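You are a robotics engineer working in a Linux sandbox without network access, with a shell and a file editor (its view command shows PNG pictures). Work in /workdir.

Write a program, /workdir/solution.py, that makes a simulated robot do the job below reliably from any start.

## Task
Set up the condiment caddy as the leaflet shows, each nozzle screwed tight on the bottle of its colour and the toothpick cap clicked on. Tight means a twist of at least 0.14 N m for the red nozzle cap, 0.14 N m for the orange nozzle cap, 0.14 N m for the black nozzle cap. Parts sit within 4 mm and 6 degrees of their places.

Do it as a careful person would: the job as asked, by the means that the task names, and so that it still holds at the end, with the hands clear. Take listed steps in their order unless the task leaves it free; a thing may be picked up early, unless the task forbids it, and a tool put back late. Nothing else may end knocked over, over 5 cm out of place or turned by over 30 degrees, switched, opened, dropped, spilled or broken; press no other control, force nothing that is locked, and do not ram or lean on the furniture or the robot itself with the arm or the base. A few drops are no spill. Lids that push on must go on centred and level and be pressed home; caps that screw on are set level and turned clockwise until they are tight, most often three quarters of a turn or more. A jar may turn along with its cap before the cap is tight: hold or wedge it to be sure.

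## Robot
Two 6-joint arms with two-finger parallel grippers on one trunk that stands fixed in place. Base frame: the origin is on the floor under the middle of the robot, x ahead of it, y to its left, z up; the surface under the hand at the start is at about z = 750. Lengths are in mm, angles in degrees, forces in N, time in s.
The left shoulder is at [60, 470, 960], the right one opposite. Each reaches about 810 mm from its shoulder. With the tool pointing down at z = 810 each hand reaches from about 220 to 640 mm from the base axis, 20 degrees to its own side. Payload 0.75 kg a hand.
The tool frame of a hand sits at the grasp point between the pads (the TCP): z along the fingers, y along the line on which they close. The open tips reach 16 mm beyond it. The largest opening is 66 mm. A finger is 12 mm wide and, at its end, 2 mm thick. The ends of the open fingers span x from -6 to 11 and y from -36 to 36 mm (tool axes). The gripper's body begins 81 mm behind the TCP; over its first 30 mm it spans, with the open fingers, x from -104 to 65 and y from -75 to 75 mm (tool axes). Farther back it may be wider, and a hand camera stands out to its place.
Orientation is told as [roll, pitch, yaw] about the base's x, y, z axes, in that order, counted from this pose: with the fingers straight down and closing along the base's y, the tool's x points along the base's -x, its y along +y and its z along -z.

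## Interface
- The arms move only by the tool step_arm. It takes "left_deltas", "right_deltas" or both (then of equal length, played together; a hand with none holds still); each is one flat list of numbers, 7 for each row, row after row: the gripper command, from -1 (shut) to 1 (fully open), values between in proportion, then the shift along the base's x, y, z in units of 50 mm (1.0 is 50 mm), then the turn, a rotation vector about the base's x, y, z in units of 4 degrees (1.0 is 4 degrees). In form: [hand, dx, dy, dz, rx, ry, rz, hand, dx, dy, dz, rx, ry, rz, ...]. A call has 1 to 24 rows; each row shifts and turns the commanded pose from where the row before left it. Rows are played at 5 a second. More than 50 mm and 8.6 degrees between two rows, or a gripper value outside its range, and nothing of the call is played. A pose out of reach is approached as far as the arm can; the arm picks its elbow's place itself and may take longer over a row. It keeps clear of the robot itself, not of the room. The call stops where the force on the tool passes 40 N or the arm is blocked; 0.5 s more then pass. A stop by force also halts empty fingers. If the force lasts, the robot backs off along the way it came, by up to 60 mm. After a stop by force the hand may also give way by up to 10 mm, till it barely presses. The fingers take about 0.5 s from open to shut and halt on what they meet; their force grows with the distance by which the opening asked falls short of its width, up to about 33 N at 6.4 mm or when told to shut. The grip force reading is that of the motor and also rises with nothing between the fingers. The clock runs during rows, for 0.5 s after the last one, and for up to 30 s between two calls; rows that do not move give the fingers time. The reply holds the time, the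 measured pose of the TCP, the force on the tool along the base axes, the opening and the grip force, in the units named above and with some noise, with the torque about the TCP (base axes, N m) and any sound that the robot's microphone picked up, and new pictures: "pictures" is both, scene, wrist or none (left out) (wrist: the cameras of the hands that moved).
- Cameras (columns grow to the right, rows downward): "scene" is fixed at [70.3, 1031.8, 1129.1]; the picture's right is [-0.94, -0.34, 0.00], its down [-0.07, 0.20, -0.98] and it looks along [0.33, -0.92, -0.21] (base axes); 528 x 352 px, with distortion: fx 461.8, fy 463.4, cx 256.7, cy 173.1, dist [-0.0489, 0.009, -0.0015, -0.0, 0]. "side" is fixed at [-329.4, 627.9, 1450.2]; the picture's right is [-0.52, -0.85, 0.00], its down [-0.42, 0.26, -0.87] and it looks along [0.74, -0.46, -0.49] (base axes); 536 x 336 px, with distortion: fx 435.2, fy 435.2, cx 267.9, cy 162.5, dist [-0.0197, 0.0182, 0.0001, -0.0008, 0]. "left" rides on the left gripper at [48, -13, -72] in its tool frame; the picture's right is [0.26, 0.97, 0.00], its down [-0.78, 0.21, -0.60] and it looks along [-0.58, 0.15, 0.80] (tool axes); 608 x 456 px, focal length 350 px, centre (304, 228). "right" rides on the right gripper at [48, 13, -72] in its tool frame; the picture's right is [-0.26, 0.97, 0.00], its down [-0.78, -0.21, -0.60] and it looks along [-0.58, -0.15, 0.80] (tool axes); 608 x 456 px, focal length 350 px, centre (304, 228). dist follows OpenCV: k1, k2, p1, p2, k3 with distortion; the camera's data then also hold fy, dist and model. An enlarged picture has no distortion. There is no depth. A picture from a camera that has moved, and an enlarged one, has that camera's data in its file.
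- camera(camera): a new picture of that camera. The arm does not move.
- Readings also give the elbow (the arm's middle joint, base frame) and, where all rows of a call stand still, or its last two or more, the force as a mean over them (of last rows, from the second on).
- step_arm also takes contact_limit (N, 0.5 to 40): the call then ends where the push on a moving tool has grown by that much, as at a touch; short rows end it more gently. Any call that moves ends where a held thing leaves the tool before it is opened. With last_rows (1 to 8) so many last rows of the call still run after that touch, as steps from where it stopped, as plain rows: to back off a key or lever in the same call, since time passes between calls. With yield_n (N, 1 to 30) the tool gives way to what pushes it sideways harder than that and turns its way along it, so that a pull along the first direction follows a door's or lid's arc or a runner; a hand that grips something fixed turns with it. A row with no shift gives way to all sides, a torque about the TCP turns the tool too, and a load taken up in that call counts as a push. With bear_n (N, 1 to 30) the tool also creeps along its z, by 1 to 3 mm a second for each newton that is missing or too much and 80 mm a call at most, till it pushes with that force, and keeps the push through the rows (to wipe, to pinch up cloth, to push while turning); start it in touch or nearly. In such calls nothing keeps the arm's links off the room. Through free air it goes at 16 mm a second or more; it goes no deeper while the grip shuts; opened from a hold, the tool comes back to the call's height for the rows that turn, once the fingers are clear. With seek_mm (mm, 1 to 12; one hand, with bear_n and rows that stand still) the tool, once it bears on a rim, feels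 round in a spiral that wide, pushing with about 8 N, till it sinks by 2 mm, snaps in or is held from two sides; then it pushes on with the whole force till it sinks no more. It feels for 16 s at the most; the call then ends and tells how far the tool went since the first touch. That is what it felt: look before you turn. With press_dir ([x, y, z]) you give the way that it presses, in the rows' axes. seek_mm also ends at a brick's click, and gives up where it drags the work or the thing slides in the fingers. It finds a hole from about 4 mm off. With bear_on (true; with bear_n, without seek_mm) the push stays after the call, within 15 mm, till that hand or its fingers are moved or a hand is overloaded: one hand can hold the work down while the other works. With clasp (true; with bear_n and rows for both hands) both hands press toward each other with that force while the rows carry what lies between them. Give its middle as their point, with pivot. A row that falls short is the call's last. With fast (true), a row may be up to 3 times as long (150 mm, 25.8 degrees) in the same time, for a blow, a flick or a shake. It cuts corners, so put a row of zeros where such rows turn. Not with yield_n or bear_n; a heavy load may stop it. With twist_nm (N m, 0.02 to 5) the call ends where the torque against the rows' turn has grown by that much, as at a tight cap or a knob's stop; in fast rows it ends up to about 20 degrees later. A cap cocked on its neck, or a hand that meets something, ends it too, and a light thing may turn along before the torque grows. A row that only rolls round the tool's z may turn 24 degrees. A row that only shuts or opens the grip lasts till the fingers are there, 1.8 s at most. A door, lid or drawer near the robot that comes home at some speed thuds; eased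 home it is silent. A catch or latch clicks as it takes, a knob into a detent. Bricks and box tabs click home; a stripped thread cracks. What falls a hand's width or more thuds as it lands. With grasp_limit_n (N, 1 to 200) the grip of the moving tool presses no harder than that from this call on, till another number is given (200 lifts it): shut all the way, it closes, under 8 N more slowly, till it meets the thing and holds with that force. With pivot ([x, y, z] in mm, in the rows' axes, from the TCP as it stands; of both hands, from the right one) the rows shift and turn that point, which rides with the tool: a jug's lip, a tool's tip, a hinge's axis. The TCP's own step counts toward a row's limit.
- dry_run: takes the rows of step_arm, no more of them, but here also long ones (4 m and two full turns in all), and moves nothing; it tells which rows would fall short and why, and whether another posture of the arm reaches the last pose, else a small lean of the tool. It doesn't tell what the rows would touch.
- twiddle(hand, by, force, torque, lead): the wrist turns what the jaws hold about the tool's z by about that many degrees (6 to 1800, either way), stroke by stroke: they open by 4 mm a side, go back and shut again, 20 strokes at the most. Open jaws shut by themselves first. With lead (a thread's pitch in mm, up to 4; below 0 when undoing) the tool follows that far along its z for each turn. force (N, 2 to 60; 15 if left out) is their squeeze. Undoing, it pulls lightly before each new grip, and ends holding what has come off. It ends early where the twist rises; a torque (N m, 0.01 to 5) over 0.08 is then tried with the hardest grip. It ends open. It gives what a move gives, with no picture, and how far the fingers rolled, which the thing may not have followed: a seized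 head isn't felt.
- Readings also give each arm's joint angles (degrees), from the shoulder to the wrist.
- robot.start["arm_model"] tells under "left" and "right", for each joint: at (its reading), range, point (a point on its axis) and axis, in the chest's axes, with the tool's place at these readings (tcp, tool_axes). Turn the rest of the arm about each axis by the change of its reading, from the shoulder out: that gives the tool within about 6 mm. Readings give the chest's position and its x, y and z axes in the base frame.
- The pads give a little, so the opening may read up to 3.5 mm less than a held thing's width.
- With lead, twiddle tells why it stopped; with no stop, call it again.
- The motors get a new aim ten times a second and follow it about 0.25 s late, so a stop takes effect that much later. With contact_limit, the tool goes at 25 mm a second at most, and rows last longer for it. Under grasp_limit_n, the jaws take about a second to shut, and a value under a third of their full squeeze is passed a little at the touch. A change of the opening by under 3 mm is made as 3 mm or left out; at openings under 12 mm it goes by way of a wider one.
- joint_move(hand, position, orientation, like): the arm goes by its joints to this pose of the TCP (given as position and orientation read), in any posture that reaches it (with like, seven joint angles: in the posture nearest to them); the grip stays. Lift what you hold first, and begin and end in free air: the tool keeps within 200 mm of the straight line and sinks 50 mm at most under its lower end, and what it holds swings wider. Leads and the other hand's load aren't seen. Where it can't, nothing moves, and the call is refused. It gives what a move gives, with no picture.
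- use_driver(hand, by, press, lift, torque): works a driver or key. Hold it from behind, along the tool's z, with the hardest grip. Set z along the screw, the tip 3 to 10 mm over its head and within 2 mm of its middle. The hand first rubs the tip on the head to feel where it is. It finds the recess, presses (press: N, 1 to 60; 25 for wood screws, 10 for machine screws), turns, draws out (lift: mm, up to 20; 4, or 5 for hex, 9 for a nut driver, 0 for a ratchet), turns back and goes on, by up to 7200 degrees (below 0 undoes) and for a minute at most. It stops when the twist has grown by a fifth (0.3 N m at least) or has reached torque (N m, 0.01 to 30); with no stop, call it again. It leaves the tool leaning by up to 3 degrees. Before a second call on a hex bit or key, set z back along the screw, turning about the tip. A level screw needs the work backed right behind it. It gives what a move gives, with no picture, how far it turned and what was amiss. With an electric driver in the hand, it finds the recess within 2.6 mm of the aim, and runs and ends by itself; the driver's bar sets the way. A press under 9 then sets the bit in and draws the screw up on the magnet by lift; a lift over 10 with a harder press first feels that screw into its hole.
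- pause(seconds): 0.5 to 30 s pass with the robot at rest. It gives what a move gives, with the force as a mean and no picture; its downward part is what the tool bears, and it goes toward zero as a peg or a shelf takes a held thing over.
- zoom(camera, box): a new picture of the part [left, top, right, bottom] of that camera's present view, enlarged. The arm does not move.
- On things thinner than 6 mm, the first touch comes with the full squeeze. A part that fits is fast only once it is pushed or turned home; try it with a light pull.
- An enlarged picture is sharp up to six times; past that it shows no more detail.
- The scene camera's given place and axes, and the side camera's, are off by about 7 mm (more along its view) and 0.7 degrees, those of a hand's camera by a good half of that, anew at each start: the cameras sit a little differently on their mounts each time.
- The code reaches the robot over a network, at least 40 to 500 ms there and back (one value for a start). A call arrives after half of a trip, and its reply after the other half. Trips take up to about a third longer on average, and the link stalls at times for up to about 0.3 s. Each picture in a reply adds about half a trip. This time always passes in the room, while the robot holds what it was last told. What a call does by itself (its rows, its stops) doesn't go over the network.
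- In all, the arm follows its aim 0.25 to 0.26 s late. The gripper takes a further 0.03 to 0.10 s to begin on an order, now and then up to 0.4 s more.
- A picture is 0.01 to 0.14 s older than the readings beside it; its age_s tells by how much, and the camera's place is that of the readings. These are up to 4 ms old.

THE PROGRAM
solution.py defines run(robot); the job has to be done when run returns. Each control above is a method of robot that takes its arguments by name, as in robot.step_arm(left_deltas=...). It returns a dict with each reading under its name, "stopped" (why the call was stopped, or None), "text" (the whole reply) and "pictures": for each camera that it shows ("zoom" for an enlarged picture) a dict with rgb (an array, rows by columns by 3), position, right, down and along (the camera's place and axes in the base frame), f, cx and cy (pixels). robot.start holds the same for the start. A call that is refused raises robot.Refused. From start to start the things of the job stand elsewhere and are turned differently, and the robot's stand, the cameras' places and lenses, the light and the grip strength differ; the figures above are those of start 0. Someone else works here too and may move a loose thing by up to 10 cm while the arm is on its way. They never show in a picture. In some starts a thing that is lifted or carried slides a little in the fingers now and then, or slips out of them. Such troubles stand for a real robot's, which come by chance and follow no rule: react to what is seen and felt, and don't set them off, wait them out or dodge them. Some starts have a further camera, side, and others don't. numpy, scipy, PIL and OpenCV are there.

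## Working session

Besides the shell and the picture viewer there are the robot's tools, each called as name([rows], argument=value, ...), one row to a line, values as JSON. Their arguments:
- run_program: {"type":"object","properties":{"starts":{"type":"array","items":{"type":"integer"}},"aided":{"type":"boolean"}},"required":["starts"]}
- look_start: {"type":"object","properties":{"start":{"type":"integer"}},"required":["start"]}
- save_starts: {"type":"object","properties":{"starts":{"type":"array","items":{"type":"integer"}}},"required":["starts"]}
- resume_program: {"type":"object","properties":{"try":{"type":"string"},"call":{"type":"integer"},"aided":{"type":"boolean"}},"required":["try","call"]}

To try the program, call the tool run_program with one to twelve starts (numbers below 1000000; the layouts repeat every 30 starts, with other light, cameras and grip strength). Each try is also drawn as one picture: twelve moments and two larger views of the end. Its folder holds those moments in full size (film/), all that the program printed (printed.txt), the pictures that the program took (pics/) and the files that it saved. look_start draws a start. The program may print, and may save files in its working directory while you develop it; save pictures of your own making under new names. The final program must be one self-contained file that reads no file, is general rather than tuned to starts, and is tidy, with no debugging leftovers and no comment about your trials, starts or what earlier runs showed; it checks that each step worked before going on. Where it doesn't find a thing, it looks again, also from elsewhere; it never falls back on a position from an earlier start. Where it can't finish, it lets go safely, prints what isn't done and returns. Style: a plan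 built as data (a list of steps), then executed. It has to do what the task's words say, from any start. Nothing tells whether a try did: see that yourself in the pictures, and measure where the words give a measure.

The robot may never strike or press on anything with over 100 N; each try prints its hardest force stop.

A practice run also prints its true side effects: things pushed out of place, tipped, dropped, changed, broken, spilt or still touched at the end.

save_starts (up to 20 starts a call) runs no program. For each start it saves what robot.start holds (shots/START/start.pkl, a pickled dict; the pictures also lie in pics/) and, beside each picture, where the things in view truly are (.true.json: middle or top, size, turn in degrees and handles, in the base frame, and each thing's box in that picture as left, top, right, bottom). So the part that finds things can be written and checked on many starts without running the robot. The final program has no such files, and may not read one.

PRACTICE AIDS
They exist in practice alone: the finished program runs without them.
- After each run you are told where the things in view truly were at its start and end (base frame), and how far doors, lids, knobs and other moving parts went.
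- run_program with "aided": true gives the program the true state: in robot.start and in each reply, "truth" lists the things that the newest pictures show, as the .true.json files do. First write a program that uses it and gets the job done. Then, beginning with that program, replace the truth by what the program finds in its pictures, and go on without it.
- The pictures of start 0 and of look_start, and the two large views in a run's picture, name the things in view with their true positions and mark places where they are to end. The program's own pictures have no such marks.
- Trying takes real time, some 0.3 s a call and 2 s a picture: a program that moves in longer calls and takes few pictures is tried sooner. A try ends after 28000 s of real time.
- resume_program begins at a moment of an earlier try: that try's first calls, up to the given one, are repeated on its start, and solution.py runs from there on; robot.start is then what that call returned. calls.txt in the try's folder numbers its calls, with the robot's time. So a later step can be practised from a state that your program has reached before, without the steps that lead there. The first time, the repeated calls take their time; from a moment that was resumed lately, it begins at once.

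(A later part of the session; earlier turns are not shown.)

```bash
cd /workdir && cat src/50_motion.py
```

```text
# ---------------------------------------------------------------- moving without collisions

class Obstacles:
    """Rounded boxes and balls to keep clear of, and the table."""

    def __init__(self, placed, balls=None, leeway=0.0):
        blocks = np.vstack([shape.blocks for shape, _ in placed])
        frames = np.array([T for shape, T in placed for _ in shape.blocks])
        self.axes = frames[:, :3, :3]
        self.middles = frames[:, :3, 3] + np.einsum("bij,bj->bi", self.axes, blocks[:, :3])
        self.sizes = norm(blocks[:, 3:6])
        self.corners = blocks[:, 6:]
        self.halves = blocks[:, 3:6] - self.corners * [1, 1, 0]
        self.balls, self.leeway = balls, leeway

    def gaps(self, centres, radii=0.0, floor=True):
        """The free space around each ball."""
        gaps = centres[:, 2] - TABLE if floor else np.full(len(centres), 99.0)
        low, high = centres.min(axis=0), centres.max(axis=0)
        near = norm(self.middles - np.clip(self.middles, low, high)) < self.sizes + 80
        if near.any():
            local = (centres - self.middles[near, None]) @ self.axes[near]
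            out = abs(local) - self.halves[near, None]
            x, y, z = out[..., 0], out[..., 1], out[..., 2]
            flat = (np.hypot(np.maximum(x, 0), np.maximum(y, 0)) + np.minimum(np.maximum(x, y), 0)
                    - self.corners[near])
            solid = np.hypot(np.maximum(flat, 0), np.maximum(z, 0)) + np.minimum(np.maximum(flat, z), 0)
            gaps = np.minimum(gaps, solid.min(axis=0))
        if self.balls is not None:
            others, sizes = self.balls
            near = norm(others - np.clip(others, low, high)) < sizes + 80
            if near.any():
                apart = norm(centres - others[near, None]) - sizes[near, None]
                gaps = np.minimum(gaps, apart.min(axis=0))
        return gaps - radii + self.leeway


def between(arm, a, b, hold=None):
    """Joint angles along a move; a held thing tips no more than it has to."""
    if hold is None:
        span = norm(arm.tool(b)[:3, 3] - arm.tool(a)[:3, 3])
        return list(np.linspace(a, b, 2 + int(max(span / 18, abs(b - a).max() / (3.5 * DEG))))[1:])
    path, loose = [a], between(arm, a, b)
    first, last = ((arm.tool(q) @ hold)[:3, 2] for q in (a, b))
    for k, q in enumerate(loose, 1):
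        T = arm.tool(q)
        wanted = unit(first + (last - first) * k / len(loose))
        q = arm.joints(turned(T, swing((T @ hold)[:3, 2], wanted), T[:3, 3] - HAND * T[:3, 2]), True)
        if q is None or abs(q - path[-1]).max() > 14 * DEG:
            return None
        path.append(q)
    return path[1:]


def straight(arm, A, B, step=8.0):
    """Joint angles along a straight move of the tool, or None; it may begin just out of reach."""
    turn = norm(rotvec(B[:3, :3] @ A[:3, :3].T))
    count = 1 + int(max(norm(B[:3, 3] - A[:3, 3]) / step, turn / (4 * DEG)))
    path = [arm.joints(blend(A, B, t), True) for t in np.linspace(0, 1, count + 1)[1:]]
    path = list(itertools.dropwhile(lambda q: q is None, path))
    if not path or any(q is None for q in path) or (abs(np.diff(path, axis=0)) > 20 * DEG).any():
        return None
    return path


class Rig:
    """The robot and what is known of the things around it."""

    def __init__(self, robot):
        self.robot = robot
        self.arms = [Arm(name, robot.start) for name in ("left", "right")]
        self.things = catalogue()
        self.room = {DECK: np.eye(4), WALL: pose(p=(0, -600, 0))}
        self.unknown = NOT_YET_SEEN
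        self.table = None
        self.leeway = 0.0
        self.bumps = self.snaps = self.troubles = 0
        self.reply = robot.start

    def other(self, arm):
        return self.arms[1 - self.arms.index(arm)]

    def placed(self, but=()):
        adrift = [rider for thing in self.things.values() if thing.pose is None
                  for rider in self.riders(thing)]
        return [(thing.shape, thing.pose) for thing in self.things.values()
                if thing not in adrift and thing not in but]

    def holder(self, thing):
        return next((arm for arm in self.arms if arm.load is thing), None)

    def riders(self, thing):
        """A thing and all that is seated on it."""
        return [thing] + [rider for other in self.things.values()
                          if other.base is thing and other.seated for rider in self.riders(other)]

    def move(self, thing, T):
        """Notes a new pose of a thing, and so of all that is seated on it."""
        thing.pose = T
        if thing.seated:
            thing.on_base = inverse(thing.base.pose) @ T
        for rider in self.riders(thing)[1:]:
            rider.pose = rider.base.pose @ rider.on_base

    def forget(self, thing):
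        if thing.pose is not None:
            thing.last_seen, thing.pose, thing.seated = thing.pose, None, False

    def inside_table(self, points):
        """How far points lie inside the table's edges."""
        return np.minimum(points[:, :2] - self.table[0], self.table[1] - points[:, :2]).min(axis=1)

    def obstacles(self, arm=None, but=()):
        """Everything but some things and their riders; for an arm, the other arm too."""
        balls = None
        if arm is not None:
            other = self.other(arm)
            centres, radii = other.balls(other.q, other.opening)
            keep = (radii > 0) | (np.arange(len(radii)) % 7 == 0)
            balls = centres[keep], radii[keep] + 30
            but = (*but, arm.load)
        but = [rider for thing in but if thing for rider in self.riders(thing)]
        return Obstacles([*self.room.items(), *self.unknown, *self.placed(but)], balls, self.leeway)

    def call(self, control, **arguments):
        try:
            self.reply = getattr(self.robot, control)(**arguments)
        except self.robot.Refused as refusal:
            raise Trouble(f"a call was refused: {refusal}") from refusal
        self.snaps += bool(re.search("heard.*(snap|click)", self.reply["text"]))
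        for arm in self.arms:
            arm.read(self.reply)
            if arm.load is not None:
                self.move(arm.load, arm.tool() @ arm.hold)
        return self.reply

    def send(self, arm, commands, **options):
        """Plays one row for each commanded pose; returns why it was stopped, if it was."""
        for k in range(0, len(commands), 24):
            batch, rows = commands[k:k + 24], []
            for A, B in zip([arm.command, *batch], batch):
                rows += [2 * arm.grip / WIDEST - 1, *(B[:3, 3] - A[:3, 3]) / 50,
                         *rotvec(B[:3, :3] @ A[:3, :3].T) / (4 * DEG)]
            reply = self.call("step_arm", **{arm.name + "_deltas": list(map(float, rows))}, **options)
            arm.command = batch[-1]
            stopped = reply["stopped"] or ("out of reach" in reply["text"] and "out of reach")
            if stopped:
                arm.restart()
                self.bumps += bool(re.search("force|blocked", stopped))
            if arm.load is not None and not arm.holds(arm.grasp.width):
                raise Lost(arm.load)
            if stopped:
                return stopped
        return None

    def paced(self, arm, first, path, speed, rest):
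        """Commands that go on from one through joint angles at an even pace, then rest for some rows."""
        rises = abs(np.diff([q[1] for q in (arm.aim, *path)]))
        poses = [first, *map(arm.command_for, path)]
        lengths = [max(norm(B[:3, 3] - A[:3, 3]) / (speed / 5),
                       norm(rotvec(B[:3, :3] @ A[:3, :3].T)) / (8 * DEG * min(1, speed / 100)),
                       rise / arm.shoulder_pace(q) * (1 + self.bumps / 2), 1e-6)
                   for A, B, q, rise in zip(poses, poses[1:], path, rises)]
        marks = np.r_[0, np.cumsum(lengths)]
        ticks = np.linspace(0, marks[-1], 2 + int(marks[-1]))[1:]
        places = np.interp(ticks, marks, np.arange(len(poses)))
        commands = [blend(poses[k], poses[k + 1], t - k)
                    for t in places for k in [min(int(t), len(poses) - 2)]]
        return commands + commands[-1:] * rest

    def play(self, arm, path, speed=200.0, rest=0, **options):
        return self.send(arm, self.paced(arm, arm.command, path, speed, rest), **options)

    def open(self, arm, width, **options):
        arm.grip = float(np.clip(width, 0, WIDEST))
        self.send(arm, [arm.command], **options)

    def gap(self, arm, q, obstacles, opening=None, load=None, hold=None):
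        """The least free space around an arm and what it holds."""
        centres, radii = arm.balls(q, arm.opening if opening is None else opening)
        if load is not None:
            skin = apply(arm.tool(q) @ hold, load.shape.skin)
            centres, radii = np.vstack([centres, skin]), np.r_[radii, np.zeros(len(skin))]
        return obstacles.gaps(centres, radii).min()

    def route(self, arm, goal):
        """A clear way to joint angles, over the table: direct, or by postures tried at random."""
        obstacles, start = self.obstacles(arm), arm.aim
        hold = arm.hold if arm.load is not None else None

        def gap(q):
            return self.gap(arm, q, obstacles, max(arm.opening, arm.grip), arm.load, hold)

        def inside(q):
            """How far the hand is from the robot's body, or its load from the table's edge."""
            if hold is None:
                return arm.tool(q)[0, 3] - NEAREST
            return self.inside_table(apply(arm.tool(q) @ hold, [arm.load.shape.middle]))[0] - 45

        ends = [(arm.tool(q)[:3, 3], gap(q)) for q in (start, goal)]
        outermost = min(0, inside(start), inside(goal)) - 10

        def leg(a, b, margin):
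            path = between(arm, a, b, hold)
            for k in RANDOM.permutation(len(path or [])):
                here = arm.tool(path[k])[:3, 3]
                needed = min([margin] + [room - 2 + 0.15 * norm(here - end) for end, room in ends])
                if inside(path[k]) < outermost * (22 / margin) ** 2 or gap(path[k]) < needed:
                    return None
            return path

        def wander(q, reach, stray):
            T = arm.tool(q)
            inward = unit((arm.shoulder - T[:3, 3]) * (1 - UP))
            shift = RANDOM.uniform(0.2, 1) * UP + RANDOM.uniform() ** 2 * inward + RANDOM.normal(0, stray, 3)
            turn = RANDOM.normal(0, stray, 3) * (UP + 0.4 * (1 - UP) * (hold is None))
            return arm.joints(shifted(turned(T, rot(turn), T[:3, 3]), reach * shift))

        def shortened(path, margin):
            for _ in range(25):
                i, j = sorted(RANDOM.integers(len(path), size=2))
                if j - i > len(between(arm, path[i], path[j])) + 1:
                    path = path[:i + 1] + (leg(path[i], path[j], margin) or path[i + 1:j + 1]) + path[j + 1:]
            return path

        direct = leg(start, goal, 22)
        if direct:
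            return direct
        trees = [[start]], [[goal]]
        for attempt in range(900):
            margin, mine, theirs = max(22 - attempt / 25, 7), trees[attempt % 2], trees[1 - attempt % 2]
            way = mine[RANDOM.integers(len(mine)) if attempt % 4 > 1 and attempt > 30 else 0]
            via = wander(way[-1], RANDOM.uniform(30, min(60 + 5 * attempt, 280)), min(0.15 + attempt / 150, 0.6))
            step = via is not None and leg(way[-1], via, margin)
            if step:
                mine.append(way + step)
                for other in sorted(theirs, key=lambda other: norm(other[-1] - via))[:3]:
                    across = leg(via, other[-1], margin)
                    if across:
                        path = shortened(mine[-1] + across[:-1] + other[::-1], margin)
                        return path[::-1][1:] if attempt % 2 else path[1:]
        return None

    def travel(self, arm, goal, rest=4):
        path = None if goal is None else self.route(arm, goal)
        if path is None:
            raise Trouble(f"the {arm.name} arm finds no clear way")
        stopped = self.play(arm, path, 160 if arm.load else 230, rest)
        if stopped:
            raise Trouble(f"the {arm.name} arm was stopped: {stopped}")

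    def glide(self, arm, T, speed=80.0, rest=0, **options):
        """A straight move from where the tool was last sent."""
        path = straight(arm, arm.tool(arm.aim), T)
        if path is None:
            raise Trouble(f"the {arm.name} arm cannot reach")
        return self.play(arm, path, speed, rest, **options)

    def settle(self, arm, T, back, tolerance, point=(0, 0, 0), tries=3, room=np.inf):
        """Brings a point that rides on the tool to its place; returns how far it is off.

        After a miss it backs off and comes in again, so that friction acts the same way;
        but not once it has run past its place by more than there is room.
        """
        stopped = self.glide(arm, T, 35, 1)
        q, far = arm.aim, arm.joints(shifted(T, back), True)
        for attempt in range(tries + 1):
            if stopped:
                raise Trouble(f"the {arm.name} arm was stopped: {stopped}")
            miss = apply(arm.tool(), point) - apply(T, point)
            short = miss @ unit(back)
            if attempt > 1 and norm(miss) > 10:
                raise Trouble(f"something holds the {arm.name} hand back")
            if (attempt == tries or far is None or -short > room
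                    or norm(miss - 0.55 * short * unit(back)) < tolerance):
                return miss
            arm.learn(0.9 - 0.2 * attempt)
            away = q + np.where(far - q > -0.05 * DEG, 1, -1) * np.maximum(abs(far - q), 0.4 * DEG)
            commands = self.paced(arm, arm.command, [away], 120, 2)
            stopped = self.send(arm, commands + self.paced(arm, commands[-1], [q], 35, 1))

    @contextlib.contextmanager
    def lenient(self, leeway):
        """Lets plans come nearer to things and to the arms' limits."""
        before, self.leeway = self.leeway, max(leeway, self.leeway)
        for arm in self.arms:
            arm.straining = True
        try:
            yield
        finally:
            self.leeway = before
            for arm in self.arms:
                arm.straining = before > 0

    def snap(self, arm, points=None):
        """A new view through a hand's camera, enlarged to show these points if any are given."""
        if points is None:
            picture = self.robot.camera(camera=arm.name)["pictures"][arm.name]
        else:
            picture = self.robot.zoom(camera=arm.name, box=arm.frame(points))["pictures"]["zoom"]
        q, other = arm.joints_at(picture), self.other(arm)
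        tool = arm.tool(q)
        view = View(picture, tool @ arm.mount, arm.fingers(tool, arm.opening), arm.gain)
        view.arm, view.q = arm, q
        if view.project(other.tool()[:3, 3])[1] > 60 and norm(other.tool()[:3, 3] - tool[:3, 3]) < 450:
            view.screens += [*other.fingers(other.tool(), other.opening), (PALM, other.tool())]
        return view
```

```bash
cd /workdir && cat src/70_plan.py
```

```text
# ---------------------------------------------------------------- choosing grasps

STANDOFF = 50.0
STEEP = 75 * DEG  # a thing that is held at more than this angle to its axis cannot be stood up
TO_TAKE, TO_LEAVE = (20, 14, 9), (14, 9, 3)  # how much wider than a thing the fingers may open


@dataclass(eq=False)
class Grasp:
    """tool: the tool's pose in the thing's frame; point: where it holds the thing."""
    tool: np.ndarray
    point: np.ndarray
    width: float
    cost: float = 0.0

    @property
    def tilt(self):
        return angle(self.tool[:3, 2], -UP)


@dataclass
class Stance:
    """An arm with a grasp on a thing that is at a pose, its fingers opening so wide."""
    arm: Arm
    grasp: Grasp
    pose: np.ndarray
    opening: float
    cost: float

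    @property
    def tool(self):
        return self.pose @ self.grasp.tool


def lying(thing):
    return bool(thing.pose[2, 2] < 0.7)


def grasps_of(rig, thing, fine):
    """Grasps that keep the hand clear of the thing itself and the fingertips above its foot."""
    itself = Obstacles([(part.shape, inverse(thing.pose) @ part.pose) for part in rig.riders(thing)])
    steepest, found = 180 if lying(thing) else 70, []
    grips = [grip for grip in (*thing.grips, *thing.rescues * (fine and lying(thing))) if fine or grip.cost < 2]
    for grip, tilt in itertools.product(grips, range(-steepest, steepest + 1, 5 if fine else 10)):
        point, axes = np.array([grip.x, 0, grip.z]), rot(np.multiply(grip.turn, DEG)) @ tool_axes(0, tilt * DEG)
        for bite in np.arange(grip.bite, min(grip.bite, 3) - 0.1, -0.5):
            T = pose(axes, point) @ pose(p=(-PAD, 0, bite - TIP))
            centres, radii = hand_balls(T, grip.width + 10)
            gaps = itself.gaps(centres, radii, floor=False)
            if (gaps[:FINGERS_END].min() > 2 and gaps[FINGERS_END:].min() > 3
                    and (axes[2, 2] > -0.05 or centres[:6, 2].min() > 2.5)):
                found.append(Grasp(T, point, grip.width, grip.cost))
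                break
    return found


def posture_cost(q):
    """Grows with a tilted tool, a stretched arm and joints near their ends."""
    _, wrist, T = chain(q)
    tilt = np.arccos(np.clip(-T[2, 2], -1, 1))
    room = np.minimum(q - JOINT_LOW, JOINT_HIGH - q)[3:] / DEG
    return (0.8 * (tilt / (50 * DEG)) ** 2 + max(0, norm(wrist) - LONGEST + 30) ** 2 / 900
            + (np.maximum(0, 1 - room / [50, 15, 35]) ** 2).sum() + 0.1 * abs(q[5]) + 0.1 * abs(q[3]))


def squeeze_cost(arm, q, opening, obstacles):
    """Grows as the hand comes near other things; infinite if it would touch them."""
    centres, radii = arm.balls(q, opening)
    gaps = obstacles.gaps(centres, radii, floor=False)
    heights = centres[:, 2] - radii - TABLE + obstacles.leeway
    fingers, body = gaps[:FINGERS_END].min(), np.minimum(gaps, heights)[FINGERS_END:].min()
    if min(fingers, heights.min()) < 2 or body < 3:
        return np.inf
    return 2.5 * max(0, 1 - fingers / 9) ** 2 + 3 * max(0, 1 - body / 18) ** 2


def best_stance(arm, grasp, poses, obstacles, rise, spares):
    """The best of the poses for coming in with open fingers and for rising with the thing."""
    reachable, best = [], None
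    for P in poses:
        T = P @ grasp.tool
        q = arm.joints(T) if T[2, 2] < 0.05 else None
        if q is not None:
            reachable.append((posture_cost(q) + grasp.cost, P, T, q))
    for cost, P, T, q in sorted(reachable, key=lambda item: item[0]):
        for spare, extra in zip(spares, (0, 0.3, 1)):
            if best is not None and cost + extra >= best.cost:
                break
            opening = min(WIDEST, grasp.width + spare)
            tight = squeeze_cost(arm, q, opening, obstacles)
            if tight == np.inf or (best is not None and cost + extra + tight >= best.cost):
                continue
            ways = [(arm.joints(shifted(T, way * share)), width) for share in (0.3, 0.6, 1)
                    for way, width in ((-STANDOFF * T[:3, 2], opening), (rise * UP, grasp.width))]
            if any(way is None or abs(way - q).max() > 50 * DEG for way, _ in ways):
                break
            tight = max([tight] + [squeeze_cost(arm, way, width, obstacles) for way, width in ways])
            if tight < np.inf and (best is None or cost + extra + tight < best.cost):
                best = Stance(arm, grasp, P, opening, cost + extra + tight)
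    return best


def stances(rig, thing, T, among, rise, spares=TO_TAKE, strain=0.0):
    """For each (arm, grasp) that can hold the thing at a pose, the best way to do so.

    With strain, the fingers meet the thing askew by that angle and turn it as they take it.
    """
    obstacles, variants, found = rig.obstacles(but=[thing]), thing.variants(T), {}
    for arm, grasp in among:
        poses = variants if not strain else [
            turned(P, rz(turn), apply(P, grasp.point)) for P in variants for turn in (strain, -strain)]
        stance = best_stance(arm, grasp, poses, obstacles, rise, spares)
        if stance:
            stance.cost += strain / (3 * DEG)
            found[arm, grasp] = stance
    return found


def seats(rig, thing, among):
    return stances(rig, thing, thing.goal, among, thing.depth + 25, TO_LEAVE)


def lift_of(thing):
    """How far a thing is raised straight up to be free of what it stands in."""
    if near_seat(thing, thing.pose, 15):
        return max(30, thing.goal[2, 3] + thing.depth + 15 - thing.pose[2, 3])
    return 30


def cheapest(found, count=2):
    """Only the few best stances of each arm at each tilt."""
    groups = {}
    for arm, grasp in sorted(found, key=lambda key: found[key].cost):
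        groups.setdefault((arm, round(grasp.tilt / (14 * DEG))), []).append((arm, grasp))
    return [key for group in groups.values() for key in group[:count]]


def free_spots(rig, thing, arms, count):
    """Roomy places on the table within reach of these arms."""
    spots = table_grid(rig.table[0] + 40, rig.table[1] - 40)[::2, ::2].reshape(-1, 3)
    room = rig.obstacles(but=[thing]).gaps(spots + 12 * UP, floor=False)
    room -= min(norm(thing.shape.high[:2]), 45)
    far = np.max([norm((spots - arm.shoulder)[:, :2]) for arm in arms], axis=0)
    score = (np.minimum(room, 75) - 0.25 * np.maximum(far - 540, 0) - 0.4 * np.maximum(380 - far, 0)
             - 0.02 * norm(spots - thing.middle) - 999 * (room < 9))
    chosen = []
    for k in np.argsort(-score)[:2000]:
        if len(chosen) < count and room[k] >= 9 and all(norm(spots[k] - old) > 45 for old in chosen):
            chosen.append(spots[k])
    return chosen


def put_stance(rig, arm, thing, grasp, spot, rest, yaw=None):
    """How to set a thing down; one that rights itself may be let go while it still leans."""
    leans = [0.0]
    if rest[2, 2] > 0.9 and thing.topple and grasp.tilt > 45 * DEG:
        leans = thing.topple * np.array([0.3, 0.65, 1])
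    hinge = unit(np.cross(grasp.tool[:3, 2], -UP))
    obstacles, best = rig.obstacles(but=[thing]), None
    for lean in leans:
        poses = [on_table(thing, P @ pose(rot(lean * hinge)))
                 for a in (np.arange(0, thing.period or 0.1, 15 * DEG) if yaw is None else [yaw])
                 for P in thing.variants(pose(rz(a), spot) @ rest)]
        stance = best_stance(arm, grasp, poses, obstacles, 25, TO_LEAVE)
        if stance and obstacles.gaps(apply(stance.pose, thing.shape.skin), floor=False).min() > 6:
            stance.cost += 2 * lean ** 2
            best = stance if best is None or stance.cost < best.cost else best
    return best


def via_table(rig, thing, picks, places):
    """The best way to stand the thing on the table where the next transfer seats it."""
    best, takers = (np.inf, None), cheapest(places)
    givers = cheapest({key: picks[key] for key in picks if key[1].tilt <= 65 * DEG + thing.topple})
    for giver, taker in itertools.product(rig.arms, repeat=2):
        first, second = ([key for key in keys if key[0] is arm]
                         for keys, arm in ((givers, giver), (takers, taker)))
        for spot in free_spots(rig, thing, [giver, taker], 5) if first and second else ():
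            for yaw in np.arange(0, thing.period or 0.1, 15 * DEG):
                onward = stances(rig, thing, pose(rz(yaw), spot), second, 30)
                rest = min([5.0 if lying(thing) else np.inf] + [
                    stance.cost + places[key].cost for key, stance in onward.items()])
                for key in first:
                    if picks[key].cost + rest < best[0]:
                        put = put_stance(rig, giver, thing, key[1], spot, np.eye(4), yaw)
                        if put and picks[key].cost + put.cost + rest < best[0]:
                            best = picks[key].cost + put.cost + rest, (picks[key], put)
    return best


def turn_round(rig, thing, picks, grasps):
    """The best way to lay a lying thing down again so that it can be stood up."""
    best = (np.inf, None)
    rest = pose(ry(angle(rested(thing, thing.pose)[:3, 2], UP)), (-thing.shape.middle[2] / 3, 0, 0))
    raising = [grasp for grasp in grasps if grasp.tilt <= 55 * DEG + thing.topple]
    for arm in dict.fromkeys(key[0] for key in picks):
        for spot, yaw in itertools.product(free_spots(rig, thing, [arm], 3), np.arange(12) * 30 * DEG):
            laid = on_table(thing, pose(rz(yaw), spot) @ rest)
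            onward = stances(rig, thing, laid, [(arm, grasp) for grasp in raising[::2]], 30)
            for key in cheapest(picks, 1) if onward else ():
                cost = 8 + picks[key].cost + min(stance.cost for stance in onward.values())
                if key[0] is arm and cost < best[0]:
                    put = put_stance(rig, arm, thing, key[1], spot, rest, yaw)
                    if put and cost + put.cost < best[0]:
                        best = cost + put.cost, (picks[key], put)
    return best


def hands_apart(first, second):
    """The least space between two hands that are both on a thing."""
    (a, ra), (b, rb) = (hand_balls(grasp.tool, grasp.width + 16) for grasp in (first, second))
    return (cdist(a, b) - ra[:, None] - rb).min()


def meeting(thing, giver, given, taker, taken, obstacles, nearest):
    """The best place in the air for two hands to hold a thing, pointing at each other."""
    anyhow = thing.topple is None or given.tilt > STEEP
    across = given.tool[:3, 2] - taken.tool[:3, 2]
    down = given.tool[:3, 2] + taken.tool[:3, 2] - (0.01, 0, 0.2) if anyhow else -UP
    down = unit(down - across * (across @ down) / (across @ across) * anyhow)
    across = unit(across - down * (across @ down))
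    inward = np.array([0, -giver.side, 0])
    square = (np.array([inward, -UP, np.cross(inward, -UP)]).T
              @ np.array([across, down, np.cross(across, down)]))
    best = None
    for x, z, roll in itertools.product((nearest, nearest + 70), (900, 960, 1030), (0, -25, -50)):
        R = ry(roll * DEG * anyhow) @ square
        P, cost = pose(R, np.array([x, 0, z]) - R @ (given.point + taken.point) / 2), 0.0
        for arm, T in ((giver, P @ given.tool), (taker, P @ taken.tool)):
            q, away = arm.joints(T), arm.joints(shifted(T, -STANDOFF * T[:3, 2]))
            if q is None or away is None:
                break
            cost += 0.5 * posture_cost(q) + squeeze_cost(arm, q, WIDEST, obstacles)
        else:
            if cost < (best.cost if best else np.inf):
                best = Stance(taker, taken, P, min(WIDEST, taken.width + 20), cost)
    return best


def via_hands(rig, thing, picks, places):
    """The best way to pass the thing to the other hand."""
    best, obstacles, tried = (np.inf, None), rig.obstacles(but=[thing]), 0
    nearest = max(330, rig.table[0][0] + 80)
    pairs = [(pick.cost + place.cost, pick, place) for pick in picks.values()
             for place in places.values() if pick.arm is not place.arm]
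    for cost, pick, place in sorted(pairs, key=lambda pair: pair[0])[:2500]:
        if cost + 1 >= best[0] or tried > 60:
            break
        for variant in thing.variants(np.eye(4))[::1 if thing.period else 6]:
            grasp = place.grasp
            taken = Grasp(variant @ grasp.tool, apply(variant, grasp.point), grasp.width)
            apart = hands_apart(pick.grasp, taken)
            total = cost + 4 * max(0, 1 - apart / 25) ** 2
            if apart >= 9 and total + 1 < best[0]:
                tried += 1
                meet = meeting(thing, pick.arm, pick.grasp, place.arm, taken, obstacles, nearest)
                if meet and total + meet.cost < best[0] and obstacles.gaps(
                        apply(meet.pose, thing.shape.skin)).min() > 25:
                    best = total + meet.cost, (pick, meet)
    return best


def righting(rig, thing, picks, grasps):
    """The best way to pass a fallen thing to a hand that can then hold it upright."""
    upright = {(arm, grasp): Stance(arm, grasp, thing.goal, WIDEST, 3 + grasp.cost + grasp.tilt ** 2)
               for arm in rig.arms for grasp in grasps[::2] if grasp.tilt < 46 * DEG}
    return via_hands(rig, thing, {key: picks[key] for key in picks if key[1].tilt > STEEP}, upright)


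def ways_on(rig, thing, picks, places, grasps):
    """The ways to go on from these picks: (cost, "seat" | "table" | "hands", pick, where to)."""
    ways = [(picks[key].cost + places[key].cost, "seat", picks[key], places[key])
            for key in picks if key in places]
    stands, fallen = thing.topple is not None, lying(thing)
    detours = ([("table", via_table, places)] * stands + [("table", turn_round, grasps)] * (stands and fallen)
               + [("hands", via_hands, places)] + [("hands", righting, grasps)] * fallen)
    for rank, (kind, detour, onward) in enumerate(detours):
        if min([way[0] for way in ways], default=np.inf) > 5 + 7 * rank:
            cost, found = detour(rig, thing, picks, onward)
            if found:
                ways.append((cost + 2 + 2 * rank, kind, *found))
    return ways


def insist(plan, rig, *subject):
    """Plans with the usual margins or, failing that, with smaller ones."""
    for leeway in (0, 1.5, 3):
        with rig.lenient(leeway) if leeway else contextlib.nullcontext():
            found = plan(rig, *subject)
        if found:
            return found
    return None


def racked(rig):
    """The things that stand in the rack."""
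    rack = rig.things["rack"]
    return [thing for thing in (rig.things["handle"], rig.things["card"])
            if thing.pose is not None and rack.pose is not None and not rig.holder(thing)
            and not lying(thing) and norm(thing.pose[:3, 3] - rack.middle) < 45]


def handy(rig, thing):
    """Whether a hand can take a thing squarely and with ease."""
    among = itertools.product(rig.arms, grasps_of(rig, thing, False))
    return any(stance.cost < 3 for stance in stances(rig, thing, thing.pose, among, 30).values())


def shift_rack(rig, T):
    """Notes a new pose of the rack, and so of what stands in it."""
    rack = rig.things["rack"]
    for thing in racked(rig):
        thing.pose = T @ inverse(rack.pose) @ thing.pose
    rack.pose = T


def slide_grasps(rig, thing):
    """How each hand may hold a thing to slide it: the rack by an end, anything else anyhow."""
    if thing.shape is RACK:
        return itertools.product(rig.arms, [
            Grasp(pose(tool_axes(0, tilt * DEG), point) @ pose(p=(-PAD, 0, -TIP)), point, 40)
            for tilt in range(-60, 61, 5) for x in (-64, 21)
            for point in [np.array([x, 0, 3.5 + 6 * abs(np.sin(tilt * DEG))])]])
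    frame, point = thing.variants(thing.pose)[0], thing.grips[0].z * UP
    return [(arm, Grasp(inverse(frame) @ pose(axes, apply(frame, point) + rise * UP)
                        @ pose(p=(-PAD, 0, 4 - TIP)), point, 52, rise / 4))
            for arm, turn, tilt, rise in itertools.product(rig.arms, (-20, 0, 20), range(30, 66, 5), (0, 4, 8))
            for axes in [tool_axes(heading(thing.middle - arm.shoulder) + turn * DEG, tilt * DEG)]]


def plan_slide(rig, thing, goals):
    """The first of these poses to which a thing can be slid, and how to hold it; else None."""
    parts = [thing, *racked(rig) * (thing.shape is RACK)]
    obstacles = rig.obstacles(but=parts)
    skin = np.vstack([apply(part.pose, part.shape.skin) for part in parts])
    holds = stances(rig, thing, thing.pose, slide_grasps(rig, thing), 0).values()
    for goal in goals:
        best = (np.inf, None)
        for stance in holds:
            arm, T = stance.arm, goal @ inverse(thing.pose) @ stance.tool
            path = straight(arm, stance.tool, T, 20)
            if path and straight(arm, T, shifted(T, -STANDOFF * T[:3, 2])):
                cost = stance.cost + max(posture_cost(q) + squeeze_cost(arm, q, WIDEST, obstacles) for q in path)
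                swept = np.vstack([apply(arm.tool(q) @ inverse(stance.tool), skin) for q in path])
                if cost < best[0] and obstacles.gaps(swept, floor=False).min() > 8:
                    best = cost, stance
        if best[1]:
            return goal, best[1]
    return None


def nearer_places(rig, thing):
    """Poses on the table near a thing, those with most room and nearest to an arm first."""
    shifts = np.vstack([ring(0, length)[::2] for length in (40, 80, 120, 160)])
    spots = (thing.middle + shifts) * (1 - UP) + (TABLE + 12) * UP
    room = np.minimum(rig.obstacles(but=[thing]).gaps(spots, floor=False), rig.inside_table(spots))
    far = np.min([norm((spots - arm.shoulder)[:, :2]) for arm in rig.arms], axis=0)
    return [shifted(thing.pose, shifts[k]) for k in np.argsort(far - np.minimum(room, 80))[:50]]


def nearer_rack(rig):
    """The least shift and turn of the rack that makes its things handy; None if there is none."""
    rack = rig.things["rack"]
    start, middle = rack.pose, rack.middle
    inward = min(((arm.shoulder - middle) * (1 - UP) for arm in rig.arms), key=norm)
    for shift, turn in sorted(itertools.product(range(20, 200, 20), (0, -20, 20, -40, 40)),
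                              key=lambda move: move[0] + 1.6 * abs(move[1])):
        goal = shifted(turned(start, rz(turn * DEG), middle), shift * unit(inward))
        shift_rack(rig, shifted(goal, -10 * unit(inward)))
        good = all(handy(rig, thing) for thing in racked(rig))
        shift_rack(rig, start)
        if good and plan_slide(rig, rack, [goal]):
            return goal
    return None


def plan_transfer(rig, thing):
    """The best next move for a thing; awkward grasps are tried only if plain ones fail."""
    ways, strains = [], () if thing in racked(rig) else (8, 15, 22, 30, 40, 50, 62)
    for level, strain in enumerate((0, 0, *strains)):
        if level < 2:
            grasps = grasps_of(rig, thing, level > 0)
            everyone = list(itertools.product(rig.arms, grasps))
            places = seats(rig, thing, everyone)
        picks = stances(rig, thing, thing.pose, everyone, lift_of(thing), TO_TAKE, strain * DEG)
        ways += ways_on(rig, thing, picks, places, grasps)
        if ways and min(way[0] for way in ways) < 9 + 2.5 * level:
            break
    return min(ways, key=lambda way: way[0], default=None)


def plan_pick(rig, thing):
    """Some way to pick a thing up, whatever comes of it."""
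    for fine, strain in [(False, 0), *((True, strain) for strain in (0, 15, 30, 45, 62))]:
        everyone = itertools.product(rig.arms, grasps_of(rig, thing, fine))
        picks = stances(rig, thing, thing.pose, everyone, lift_of(thing), TO_TAKE, strain * DEG)
        if picks or (fine and thing in racked(rig)):
            return min(picks.values(), key=lambda stance: stance.cost, default=None)
    return None


def hemmed_in(rig, thing, earlier):
    """Whether a hand could hardly pick a loose thing up once these others are in their seats."""
    if not thing.grips or thing in racked(rig):
        return False
    kept = {other: other.pose for other in earlier if other.grips and other.base.pose is not None}
    for other in kept:
        other.pose = other.goal
    pick = insist(plan_pick, rig, thing)
    for other in kept:
        other.pose = kept[other]
    return pick is None or pick.cost > 11


def plan_onward(rig, arm):
    """The best next move for a thing as it really sits in a hand."""
    thing, key = arm.load, (arm, Grasp(inverse(arm.hold), arm.grasp.point, arm.grasp.width))
    picks = {key: Stance(*key, thing.pose, arm.opening, 0.0)}
    with rig.lenient(1.5):
        ways = [(place.cost, "seat", place) for place in seats(rig, thing, [key]).values()]
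    for fine in (False, True):
        if min([way[0] for way in ways], default=np.inf) > 6 + 5 * fine:
            grasps = grasps_of(rig, thing, fine)
            places = seats(rig, thing, itertools.product(rig.arms, grasps))
            ways += [(cost + 2, kind, to) for cost, kind, _, to in ways_on(rig, thing, picks, places, grasps)]
    return min(ways, key=lambda way: way[0], default=None)


def plan_leaving(rig, arm):
    """Some way to leave what a hand holds on the table, standing or lying."""
    thing, grasp = arm.load, Grasp(inverse(arm.hold), arm.grasp.point, arm.grasp.width)
    rests = [np.eye(4), *(rest for rest in (*thing.rests, *thing.falls) if rest[2, 2] < 0.7),
             pose(thing.pose[:3, :3], -thing.pose[:3, :3] @ thing.shape.middle)]
    spots = free_spots(rig, thing, rig.arms, 3) + free_spots(rig, thing, [arm], 6)
    ways = itertools.product(rests, spots, np.arange(12) * 30 * DEG)
    return next(filter(None, (put_stance(rig, arm, thing, grasp, spot, rest, yaw)
                              for rest, spot, yaw in ways)), None)


def best_order(rig, things):
    """The order in which the things, once seated, are least in the way of those that follow."""
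    kept = {thing: thing.pose for thing in things}

    @functools.cache
    def cost(thing, before):
        for other in things:
            other.pose = other.goal if other in before else kept[other]
        if thing.shape is NOZZLE:
            return plan_strokes(rig, thing)[0]
        near = min(rig.arms, key=lambda arm: norm(arm.shoulder - thing.middle))
        grasps = [grasp for grasp in grasps_of(rig, thing, False) if grasp.tool[0, 2] >= 0]
        places = seats(rig, thing, itertools.product(rig.arms, grasps))
        return min([30] + [place.cost + 4 * (place.arm is not near) for place in places.values()])

    order = min(itertools.permutations(things), key=lambda order: sum(
        cost(thing, frozenset(order[:k])) for k, thing in enumerate(order)))
    for thing in things:
        thing.pose = kept[thing]
    return order


def plan_strokes(rig, nozzle):
    """The arm and the arc of tool poses with which a nozzle is best turned clockwise."""
    best, obstacles, grip = (99.0, None, None), rig.obstacles(but=[nozzle]), nozzle.grips[0]
    point = nozzle.goal[:3, 3] + (grip.z - 3) * UP
    for arm, tilt in itertools.product(rig.arms, range(-40, 66, 5)):
        tools = [pose(tool_axes(a * DEG, tilt * DEG), point) @ pose(p=(-PAD, 0, grip.bite - TIP))
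                 for a in heading(point - arm.shoulder) / DEG + 180 * (tilt < 0) + np.arange(90, -91, -10)]
        joints = [arm.joints(T) for T in tools]
        costs = [np.inf if q is None else posture_cost(q)
                 + squeeze_cost(arm, q, grip.width + 12, obstacles) for q in joints]
        for first, last in itertools.combinations(range(len(tools)), 2):
            if not 3 <= last - first <= 12 or max(costs[first:last + 1]) == np.inf:
                continue
            if abs(np.diff(joints[first:last + 1], axis=0)).max() > 25 * DEG:
                continue
            cost = max(costs[first:last + 1]) + 14 / (last - first)
            if cost < best[0] and all(arm.joints(shifted(T, -STANDOFF * T[:3, 2])) is not None
                                      for T in (tools[first], tools[last])):
                best = cost, arm, tools[first:last + 1]
    return best
```

```bash
cd /workdir && cat src/80_skills.py
```

```text
# ---------------------------------------------------------------- close looks

def least_support(thing):
    """The share of a thing's lines that a close view must show; on some things they are faint."""
    return {BUNDLE: 0.17, RACK: 0.2}.get(thing.shape, 0.27)


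def slot_contrast(views, T):
    """How much darker the views show the ends of the handle's slot than its top beyond them."""
    points, contrasts = apply(T, box((-13, 13, -22, 22), [0], [HANDLE.high[2]])), []
    for view in views:
        (rgb,), (seen,) = view.colours(points[None])
        light = np.log(rgb.sum(axis=1) + 30)
        contrasts += list((light[2:] - light[:2])[seen[2:] & seen[:2]])
    return np.mean(contrasts or [0])


def sight(rig, views, thing, spread):
    """A thing's pose as close views show it; None if too little of it is in view."""
    others, held = rig.placed([thing]), rig.holder(thing)
    slides = (0, -14, 14) if thing.shape is HANDLE and not (held or thing.seated) else (0,)
    for widening in (1, 3):
        found, *slid = (fit(views, thing.shape, thing.pose @ pose(p=(x, 0, 0)), spread * widening, others,
                            worth=14) for x in slides)
        if slid:
            found = max(found, *slid, key=lambda tried: tried.support + 0.15 * slot_contrast(views, tried.pose)
                        + 0.06 * (tried is found))
        if found.amount < 20 and widening == 1:
            return None
        share, count = painted(views, thing, found.pose, others)
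        coloured = held or share > 0.1 or count < 0.5
        if found.support > (least_support(thing) if coloured else 0.4) + 0.03 * widening:
            return found.pose
    if not thing.confirmed:
        raise Lost(thing)
    return None


def sight_standing(rig, views, thing):
    """Looks at a thing that stands or lies; returns its pose as these views show it."""
    lean = (1.2 if thing.topple is None and not (thing.seated or lying(thing)) else 0.25) * DEG
    size = thing.shape.radius if lying(thing) else norm(thing.shape.high[:2])
    yaw = np.clip(2.5 / size, 1 * DEG, 5 * DEG) * bool(thing.period or lying(thing))
    doubt = 0.5 if thing.seated else 1
    T = sight(rig, views, thing, freedom(3 * doubt, 1.2 * doubt, lean, yaw * doubt))
    if T is None:
        return thing.pose
    turn = rotvec(T[:3, :3] @ thing.pose[:3, :3].T)[2]
    shift = (apply(T, thing.shape.middle) - thing.middle) * (1 - UP)
    rig.move(thing, shifted(turned(thing.pose, rz(turn), thing.middle), shift))
    return T


def sight_load(rig, views, arm):
    """Measures how a thing sits in the fingers, in which it may have slid; tells whether it is seen."""
    thing, T, point = arm.load, arm.tool(), apply(arm.hold, arm.grasp.point)
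    square = turned(arm.hold, swing(arm.hold[:3, :3] @ arm.grasp.tool[:3, 1], np.eye(3)[1]), point)
    rig.move(thing, T @ shifted(square, -point * [0, 1, 0]))
    turns = T[:3, :3] * np.array([1, 3.5, 1]) * DEG
    swings = np.cross(turns.T, thing.middle - apply(thing.pose, arm.grasp.point)).T
    spread = np.block([[T[:3, :3] * [2, 0.7, 2], swings], [np.zeros((3, 3)), turns]])
    others, down = rig.placed([thing]), unit(np.cross(T[:3, 1], np.cross(T[:3, 1], UP)) + T[:3, 2] / 5)
    found = fit(views, thing.shape, thing.pose, spread, others, worth=14)
    edge_on = thing.shape in (HANDLE, CARD) and len(views) == 1
    if found.support < 0.55 and not edge_on:
        slips = [shifted(turned(thing.pose, rot(T[:3, 1] * turn * DEG), T[:3, 3]), drop * down)
                 for turn in (0, -18, 18, -36, 36) for drop in (0, -5, 12, 24)]
        tries = [fit(views, thing.shape, P, 2.2 * spread, others, worth=14) for P in slips]
        best = max(tries, key=lambda tried: tried.support * min(tried.amount, 20 + found.amount / 3))
        found = best if best.support > max(found.support + 0.15, 0.36) else found
    seen = found.support > least_support(thing) and found.amount > 20
    rig.move(thing, found.pose if seen else thing.pose)
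    arm.hold = inverse(T) @ thing.pose
    return seen


def distance(thing, A, B):
    """How far any part of a thing is from one pose to another."""
    return norm(apply(A, thing.shape.corners) - apply(thing.nearest(B, A), thing.shape.corners)).max()


def watch(rig, worker):
    """Posts the other hand where it sees a hand's load from the side; returns it, or None."""
    arm, thing = rig.other(worker), worker.load
    points = np.vstack([thing.mouth, thing.dots()])
    blinds = Obstacles([*rig.room.items(), *rig.placed([thing])], worker.balls(worker.q, worker.opening))
    own = unit((worker.tool() @ worker.mount)[:3, 3] - thing.middle)

    def merit(q):
        eye = (arm.tool(q) @ arm.mount)[:3, 3]
        way = unit(eye - thing.middle)
        rays = points + np.linspace(0.04, 0.9, 16)[:, None, None] * (eye - points)
        seen = (blinds.gaps(rays.reshape(-1, 3)).reshape(16, -1) > 0).all(axis=0)
        broadside = abs(way @ thing.pose[:3, 1]) if thing.period == np.pi else norm(way[:2])
        return ((0.3 + seen[:4].mean()) * (0.1 + seen[4:].mean()) * (0.2 + broadside)
                * (0.2 + norm(np.cross(way, own))))

    choices = viewpoints(rig, arm, thing.middle, (270, 400), 50, 1.25, 55) if arm.load is None else []
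    for q in sorted(choices, key=merit)[:-4:-1]:
        arm.grip = WIDEST
        if rig.route(arm, q):
            rig.travel(arm, q, 6)
            return arm
    return None


def look_on(rig, arm, watcher, points):
    """The view of a hand at work, and its watcher's view of some points if it has one."""
    return [rig.snap(arm)] + ([rig.snap(watcher, points)] if watcher else [])


# ---------------------------------------------------------------- taking and leaving

def stand_off(rig, arm, T, distances=(90, 70, STANDOFF, 35, 20)):
    """The farthest clear pose straight behind a tool pose."""
    obstacles = rig.obstacles()
    for length in distances:
        back = shifted(T, -length * T[:3, 2])
        path = straight(arm, T, back, 20)
        if path and min(rig.gap(arm, q, obstacles, arm.grip) for q in path[len(path) // 2:]) > (
                8 if length > STANDOFF else -5):
            return back
    raise Trouble(f"the {arm.name} hand has no room")


def close_in(rig, arm, thing, P, tool, sighting):
    """Brings open fingers onto a thing, looking at it on the way; None if it has moved.

    P is the thing's pose, in the one of its like turns to which the tool's pose refers.
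    """
    expected = thing.pose
    relative = inverse(expected) @ P @ tool
    rig.travel(arm, arm.joints(stand_off(rig, arm, P @ tool), True))
    for length in (22, 0):
        arm.learn()
        T = sighting(rig, [rig.snap(arm)], thing) @ relative
        if distance(thing, thing.pose, expected) > 9:
            return None
        if length and rig.glide(arm, shifted(T, -length * T[:3, 2]), 70, 3):
            raise Trouble(f"the {arm.name} hand met something near the {thing.name}")
    rig.settle(arm, T, -10 * T[:3, 2], 1.8)
    return T


def shut_on(rig, arm, thing, grasp, T):
    """Grips a thing with the tool near T, and notes how it sits in the fingers."""
    miss = apply(inverse(T), arm.tool()[:3, 3])
    rig.open(arm, 0, grasp_limit_n=200)
    if not arm.holds(grasp.width):
        raise Lost(thing)
    if not rig.holder(thing):
        thing.taken_from = thing.pose
    arm.load, arm.grasp, arm.hold = thing, grasp, shifted(inverse(grasp.tool), -miss * [1, 0, 1])
    thing.seated, thing.confirmed, thing.fastened, thing.turned = False, False, False, 0
    rig.move(thing, arm.tool() @ arm.hold)


def take(rig, thing, stance):
    """Picks a thing up."""
    arm, rise = stance.arm, lift_of(thing)
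    park(rig, rig.other(arm))
    arm.grip = stance.opening
    T = close_in(rig, arm, thing, stance.pose, stance.grasp.tool, sight_standing)
    if T is None:
        return
    if stance.grasp.width > 50 and thing.shape is CARD:  # flat on the table: the fingertips feel for that
        rig.glide(arm, shifted(T, -3.5 * UP), 25, 1)
    shut_on(rig, arm, thing, stance.grasp, T)
    rig.glide(arm, shifted(T, rise * UP), 60, 2)
    arm.learn(0.7)
    sight_load(rig, [rig.snap(arm)], arm)


def let_go(rig, arm, opening, pressing=True):
    """Opens the fingers without a jolt and draws them back."""
    arm.aim = arm.q if pressing else arm.aim
    arm.sense, arm.push = np.zeros(6), np.zeros(6)
    rig.play(arm, [arm.aim], 60)
    arm.load = None
    rig.open(arm, max(opening, arm.opening + 6))
    rig.glide(arm, stand_off(rig, arm, arm.tool(arm.aim), (STANDOFF, 35, 20, 10)), 60, 1)


def hover(rig, arm, T, rise):
    """Carries the load to above a tool pose."""
    park(rig, rig.other(arm))
    for height in (rise + 25, rise):
        q = arm.joints(shifted(T, height * UP), True)
        if q is not None:
            rig.travel(arm, q)
            arm.learn()
            return
    raise Trouble(f"the {arm.name} arm cannot reach")


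def put(rig, thing, stance):
    """Sets a thing down on the table."""
    arm = stance.arm
    hover(rig, arm, stance.tool, 25)
    rig.glide(arm, shifted(stance.tool, 14 * UP), 60, 2)
    arm.learn()
    sight_load(rig, [rig.snap(arm)], arm)
    P = stance.tool @ arm.hold
    if stance.pose[2, 2] > 0.999:
        P = turned(P, swing(P[:3, 2], UP), P[:3, 3])
    rig.glide(arm, shifted(on_table(thing, P), -3.5 * UP) @ inverse(arm.hold), 25, 2)
    P = thing.pose
    if not lying(thing):
        P = turned(P, swing(P[:3, 2], UP), min(apply(P, thing.shape.corners), key=lambda point: point[2]))
    let_go(rig, arm, stance.opening)
    rig.move(thing, on_table(thing, P))
    sight_standing(rig, [rig.snap(arm)], thing)


def put_away(rig, arm):
    stance = insist(plan_leaving, rig, arm)
    if stance is None:
        raise Trouble(f"no place is found to leave the {arm.load.name}")
    put(rig, arm.load, stance)


def slide(rig, thing, goals):
    """Slides a thing over the table, with what stands in it, to the first of these poses that it can."""
    goal, stance = insist(plan_slide, rig, thing, goals) or (None, None)
    if stance is None:
        raise Trouble(f"no way is found to move the {thing.name}")
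    arm, is_rack = stance.arm, thing.shape is RACK
    park(rig, rig.other(arm))
    arm.grip = stance.opening
    T = close_in(rig, arm, thing, stance.pose, stance.grasp.tool, sight_standing)
    if T is None:
        return
    rig.open(arm, 0, grasp_limit_n=200 if is_rack else 12)
    if arm.opening < (24 if is_rack else 2):
        raise Lost(thing)
    if thing.taken_from is None:
        thing.taken_from = thing.pose
    before = arm.tool()
    rig.glide(arm, shifted(goal @ inverse(thing.pose) @ T, 2 * UP), 40, 2)
    P = arm.tool() @ inverse(before) @ thing.pose
    if is_rack:
        shift_rack(rig, pose(rz(heading(P[:3, 0])), [*P[:2, 3], TABLE]))
    else:
        rig.move(thing, rested(thing, P))
    let_go(rig, arm, WIDEST)
    if is_rack:
        sight_standing(rig, [rig.snap(arm)], thing)
    else:
        rig.forget(thing)
        locate(rig, thing)


def fetch(rig, thing):
    """Picks a thing up, or first draws it, or the rack in which it stands, within better reach."""
    goal = nearer_rack(rig) if thing in racked(rig) and not handy(rig, thing) else None
    if goal is not None:
        return slide(rig, rig.things["rack"], [goal])
    way = insist(plan_transfer, rig, thing)
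    stance = way[2] if way else insist(plan_pick, rig, thing)
    if stance is None:
        return slide(rig, thing, nearer_places(rig, thing))
    take(rig, thing, stance)


def hand_over(rig, thing, stance):
    """Passes a thing to the other hand."""
    taker, giver = stance.arm, rig.other(stance.arm)
    park(rig, taker)
    q = giver.joints(stance.pose @ inverse(giver.hold), True)
    rig.travel(giver, q, 6)
    sight_load(rig, look_on(rig, giver, watch(rig, giver), thing.dots()), giver)

    def sighting(rig, views, thing):
        seen = None
        with contextlib.suppress(Lost):
            seen = sight(rig, views, thing, freedom(2.5, 2.5, 1.2 * DEG, 1.2 * DEG))
        return thing.pose if seen is None else seen

    taker.grip = stance.opening
    T = close_in(rig, taker, thing, thing.pose, stance.grasp.tool, sighting)
    shut_on(rig, taker, thing, stance.grasp, T)
    let_go(rig, giver, giver.grasp.width + 22)
    park(rig, giver)
    sight_load(rig, [rig.snap(taker)], taker)


# ---------------------------------------------------------------- seating

def misfit(thing, base, T):
    """How far a pose is from the seat: sideways, upward, and as an angle."""
    local = inverse(base @ thing.seat) @ T
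    return (norm(apply(local, thing.shape.middle)[:2]), local[2, 3],
            norm(rotvec(thing.nearest(local, np.eye(4))[:3, :3])))


def line_up(rig, arm, watcher, like):
    """Looks at the load and at its base; returns the tool pose that seats it, or None."""
    thing = arm.load
    views = look_on(rig, arm, watcher, thing.way_in)
    if not sight_load(rig, views, arm):
        return None
    seat = sight_standing(rig, views, thing.base) @ thing.seat
    return thing.nearest(seat, like) @ inverse(arm.hold)


def height_over(arm, T):
    """How far the load is above where it would be with the tool at T."""
    return (arm.tool() @ arm.hold - T @ arm.hold)[2, 3]


def wiggle(rig, arm, T, reach, newtons=6):
    """Rubs the load round on what it rests on, over its seat, while pressing it down."""
    T = shifted(T, height_over(arm, T) * UP)
    point, twist = (T @ arm.hold)[:3, 3], reach / 200 * bool(arm.load.period)
    path = []
    for k, a in enumerate(np.arange(1, 17) * np.pi / 4):
        radius = reach * np.sin(np.pi * (k + 1) / 16) ** 0.5
        ripple = turned(T, rz(twist * np.sin(1.5 * a)), point)
        path += [arm.joints(shifted(ripple, [radius * np.cos(a), radius * np.sin(a), 0]), True)]
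    if all(q is not None for q in path):
        arm.bear(arm.hold[:3, 3], newtons)
        rig.send(arm, [arm.command_for(q) for q in path])
        arm.push = np.zeros(6)


def lower(rig, arm, T, height, reaches):
    """Lowers the load toward a height over its seat; tells whether it got near that."""
    rig.glide(arm, shifted(T, height * UP), 35, 1)
    for reach in (*reaches, None):
        if height_over(arm, T) < max(height + 4, 2):
            return True
        if reach:
            wiggle(rig, arm, T, reach)
    return False


def insert(rig, arm, watcher, T, like, allowance):
    """One try at lowering the load into its seat; returns the tool pose there if it got in."""
    thing, depth, snaps = arm.load, arm.load.depth, rig.snaps
    threaded, loosely = thing.shape is NOZZLE, thing.shape is BUNDLE
    room = 8 if threaded else 6
    rig.settle(arm, shifted(T, (depth + room) * UP), 10 * UP, thing.slack, arm.hold[:3, 3], room=room - 2)
    if lower(rig, arm, T, max(depth - 8, -2), (1.5, 2.5, 3.5)) and depth > 8:
        lower(rig, arm, T, 2 if loosely else -2, (1.0, 2.0))
    thing.fastened = thing.shape is JAR_CAP and rig.snaps > snaps
    if thing.fastened or (threaded and height_over(arm, T) < 3):
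        return T
    T = line_up(rig, arm, watcher, like)
    if T is not None:
        aside, above, turn = misfit(thing, T @ arm.hold @ inverse(thing.seat), thing.pose)
        if (above < max(2.5, depth / 2 - 3) and aside < 3 + allowance + 4 * loosely
                and turn < (4 + allowance) * DEG):
            return T
    return None


def seat(rig, thing, stance):
    """Lowers a thing into its seat and leaves it there."""
    arm, watcher, T, loosely = stance.arm, None, None, thing.shape is BUNDLE
    hover(rig, arm, stance.tool, thing.depth + 25)
    unseen = 0
    for attempt in range(7):
        over = thing.nearest(thing.goal, stance.pose) @ inverse(arm.hold)
        rig.glide(arm, shifted(over, (thing.depth + 18) * UP), 60, 2)
        arm.learn()
        if attempt == 6 or unseen == 3:
            if thing.topple is not None:
                put_away(rig, arm)
            raise Trouble(f"the {thing.name} does not go in")
        if watcher is None and (attempt or thing.topple is None):
            watcher = watch(rig, arm)
        T = line_up(rig, arm, watcher, stance.pose)
        unseen += T is None
        if T is not None and norm(T[:3, 3] - stance.tool[:3, 3]) > 20:
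            raise Trouble(f"the {thing.name} or its seat has shifted")
        if T is not None:
            T = insert(rig, arm, watcher, T, stance.pose, attempt / 2)
        if T is not None:
            break
    if thing.shape is JAR_CAP and not thing.fastened:
        thing.fastened = press_home(rig, arm, arm.hold[:3, 3], (8, 12, 15, 18, 21))
    if loosely:
        rig.settle(arm, shifted(T, UP), 6 * UP, 1.2, arm.hold[:3, 3])
    let_go(rig, arm, stance.opening, not loosely)
    rig.move(thing, shifted(thing.nearest(thing.goal, thing.pose), -thing.sink * thing.fastened * UP))
    confirm(rig, [] if loosely else look_on(rig, arm, watcher, thing.way_in), thing)


def check_seat(rig, views, thing):
    """Notes whether views show a thing in its seat."""
    base = sight_standing(rig, views, thing.base)
    T = sight(rig, views, thing, freedom(1.5, 2, 2 * DEG, 2 * DEG * bool(thing.period)))
    if T is None:
        T = base @ inverse(thing.base.pose) @ thing.pose
    aside, above, turn = misfit(thing, base, T)
    down = above < 3 and turn < (7.5 if thing.period else 5.5) * DEG
    thing.seated = down and aside < (2.7 if thing.shape is BUNDLE and not thing.seated else 3.3)
    T = thing.base.pose @ inverse(base) @ T
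    if down:
        T = turned(T, swing(T[:3, 2], UP), apply(T, thing.shape.middle))
        T[2, 3] = np.clip(T[2, 3], thing.goal[2, 3] - thing.sink, thing.goal[2, 3])
    rig.move(thing, T)


def confirm(rig, views, thing):
    """Checks that a thing is in its seat; in doubt, with a second look from all round."""
    with contextlib.suppress(Lost):
        if views:
            check_seat(rig, views, thing)
            if thing.seated:
                return
    check_seat(rig, views_around(rig, np.vstack([thing.mouth] * 4 + [thing.dots()]), 2), thing)
```

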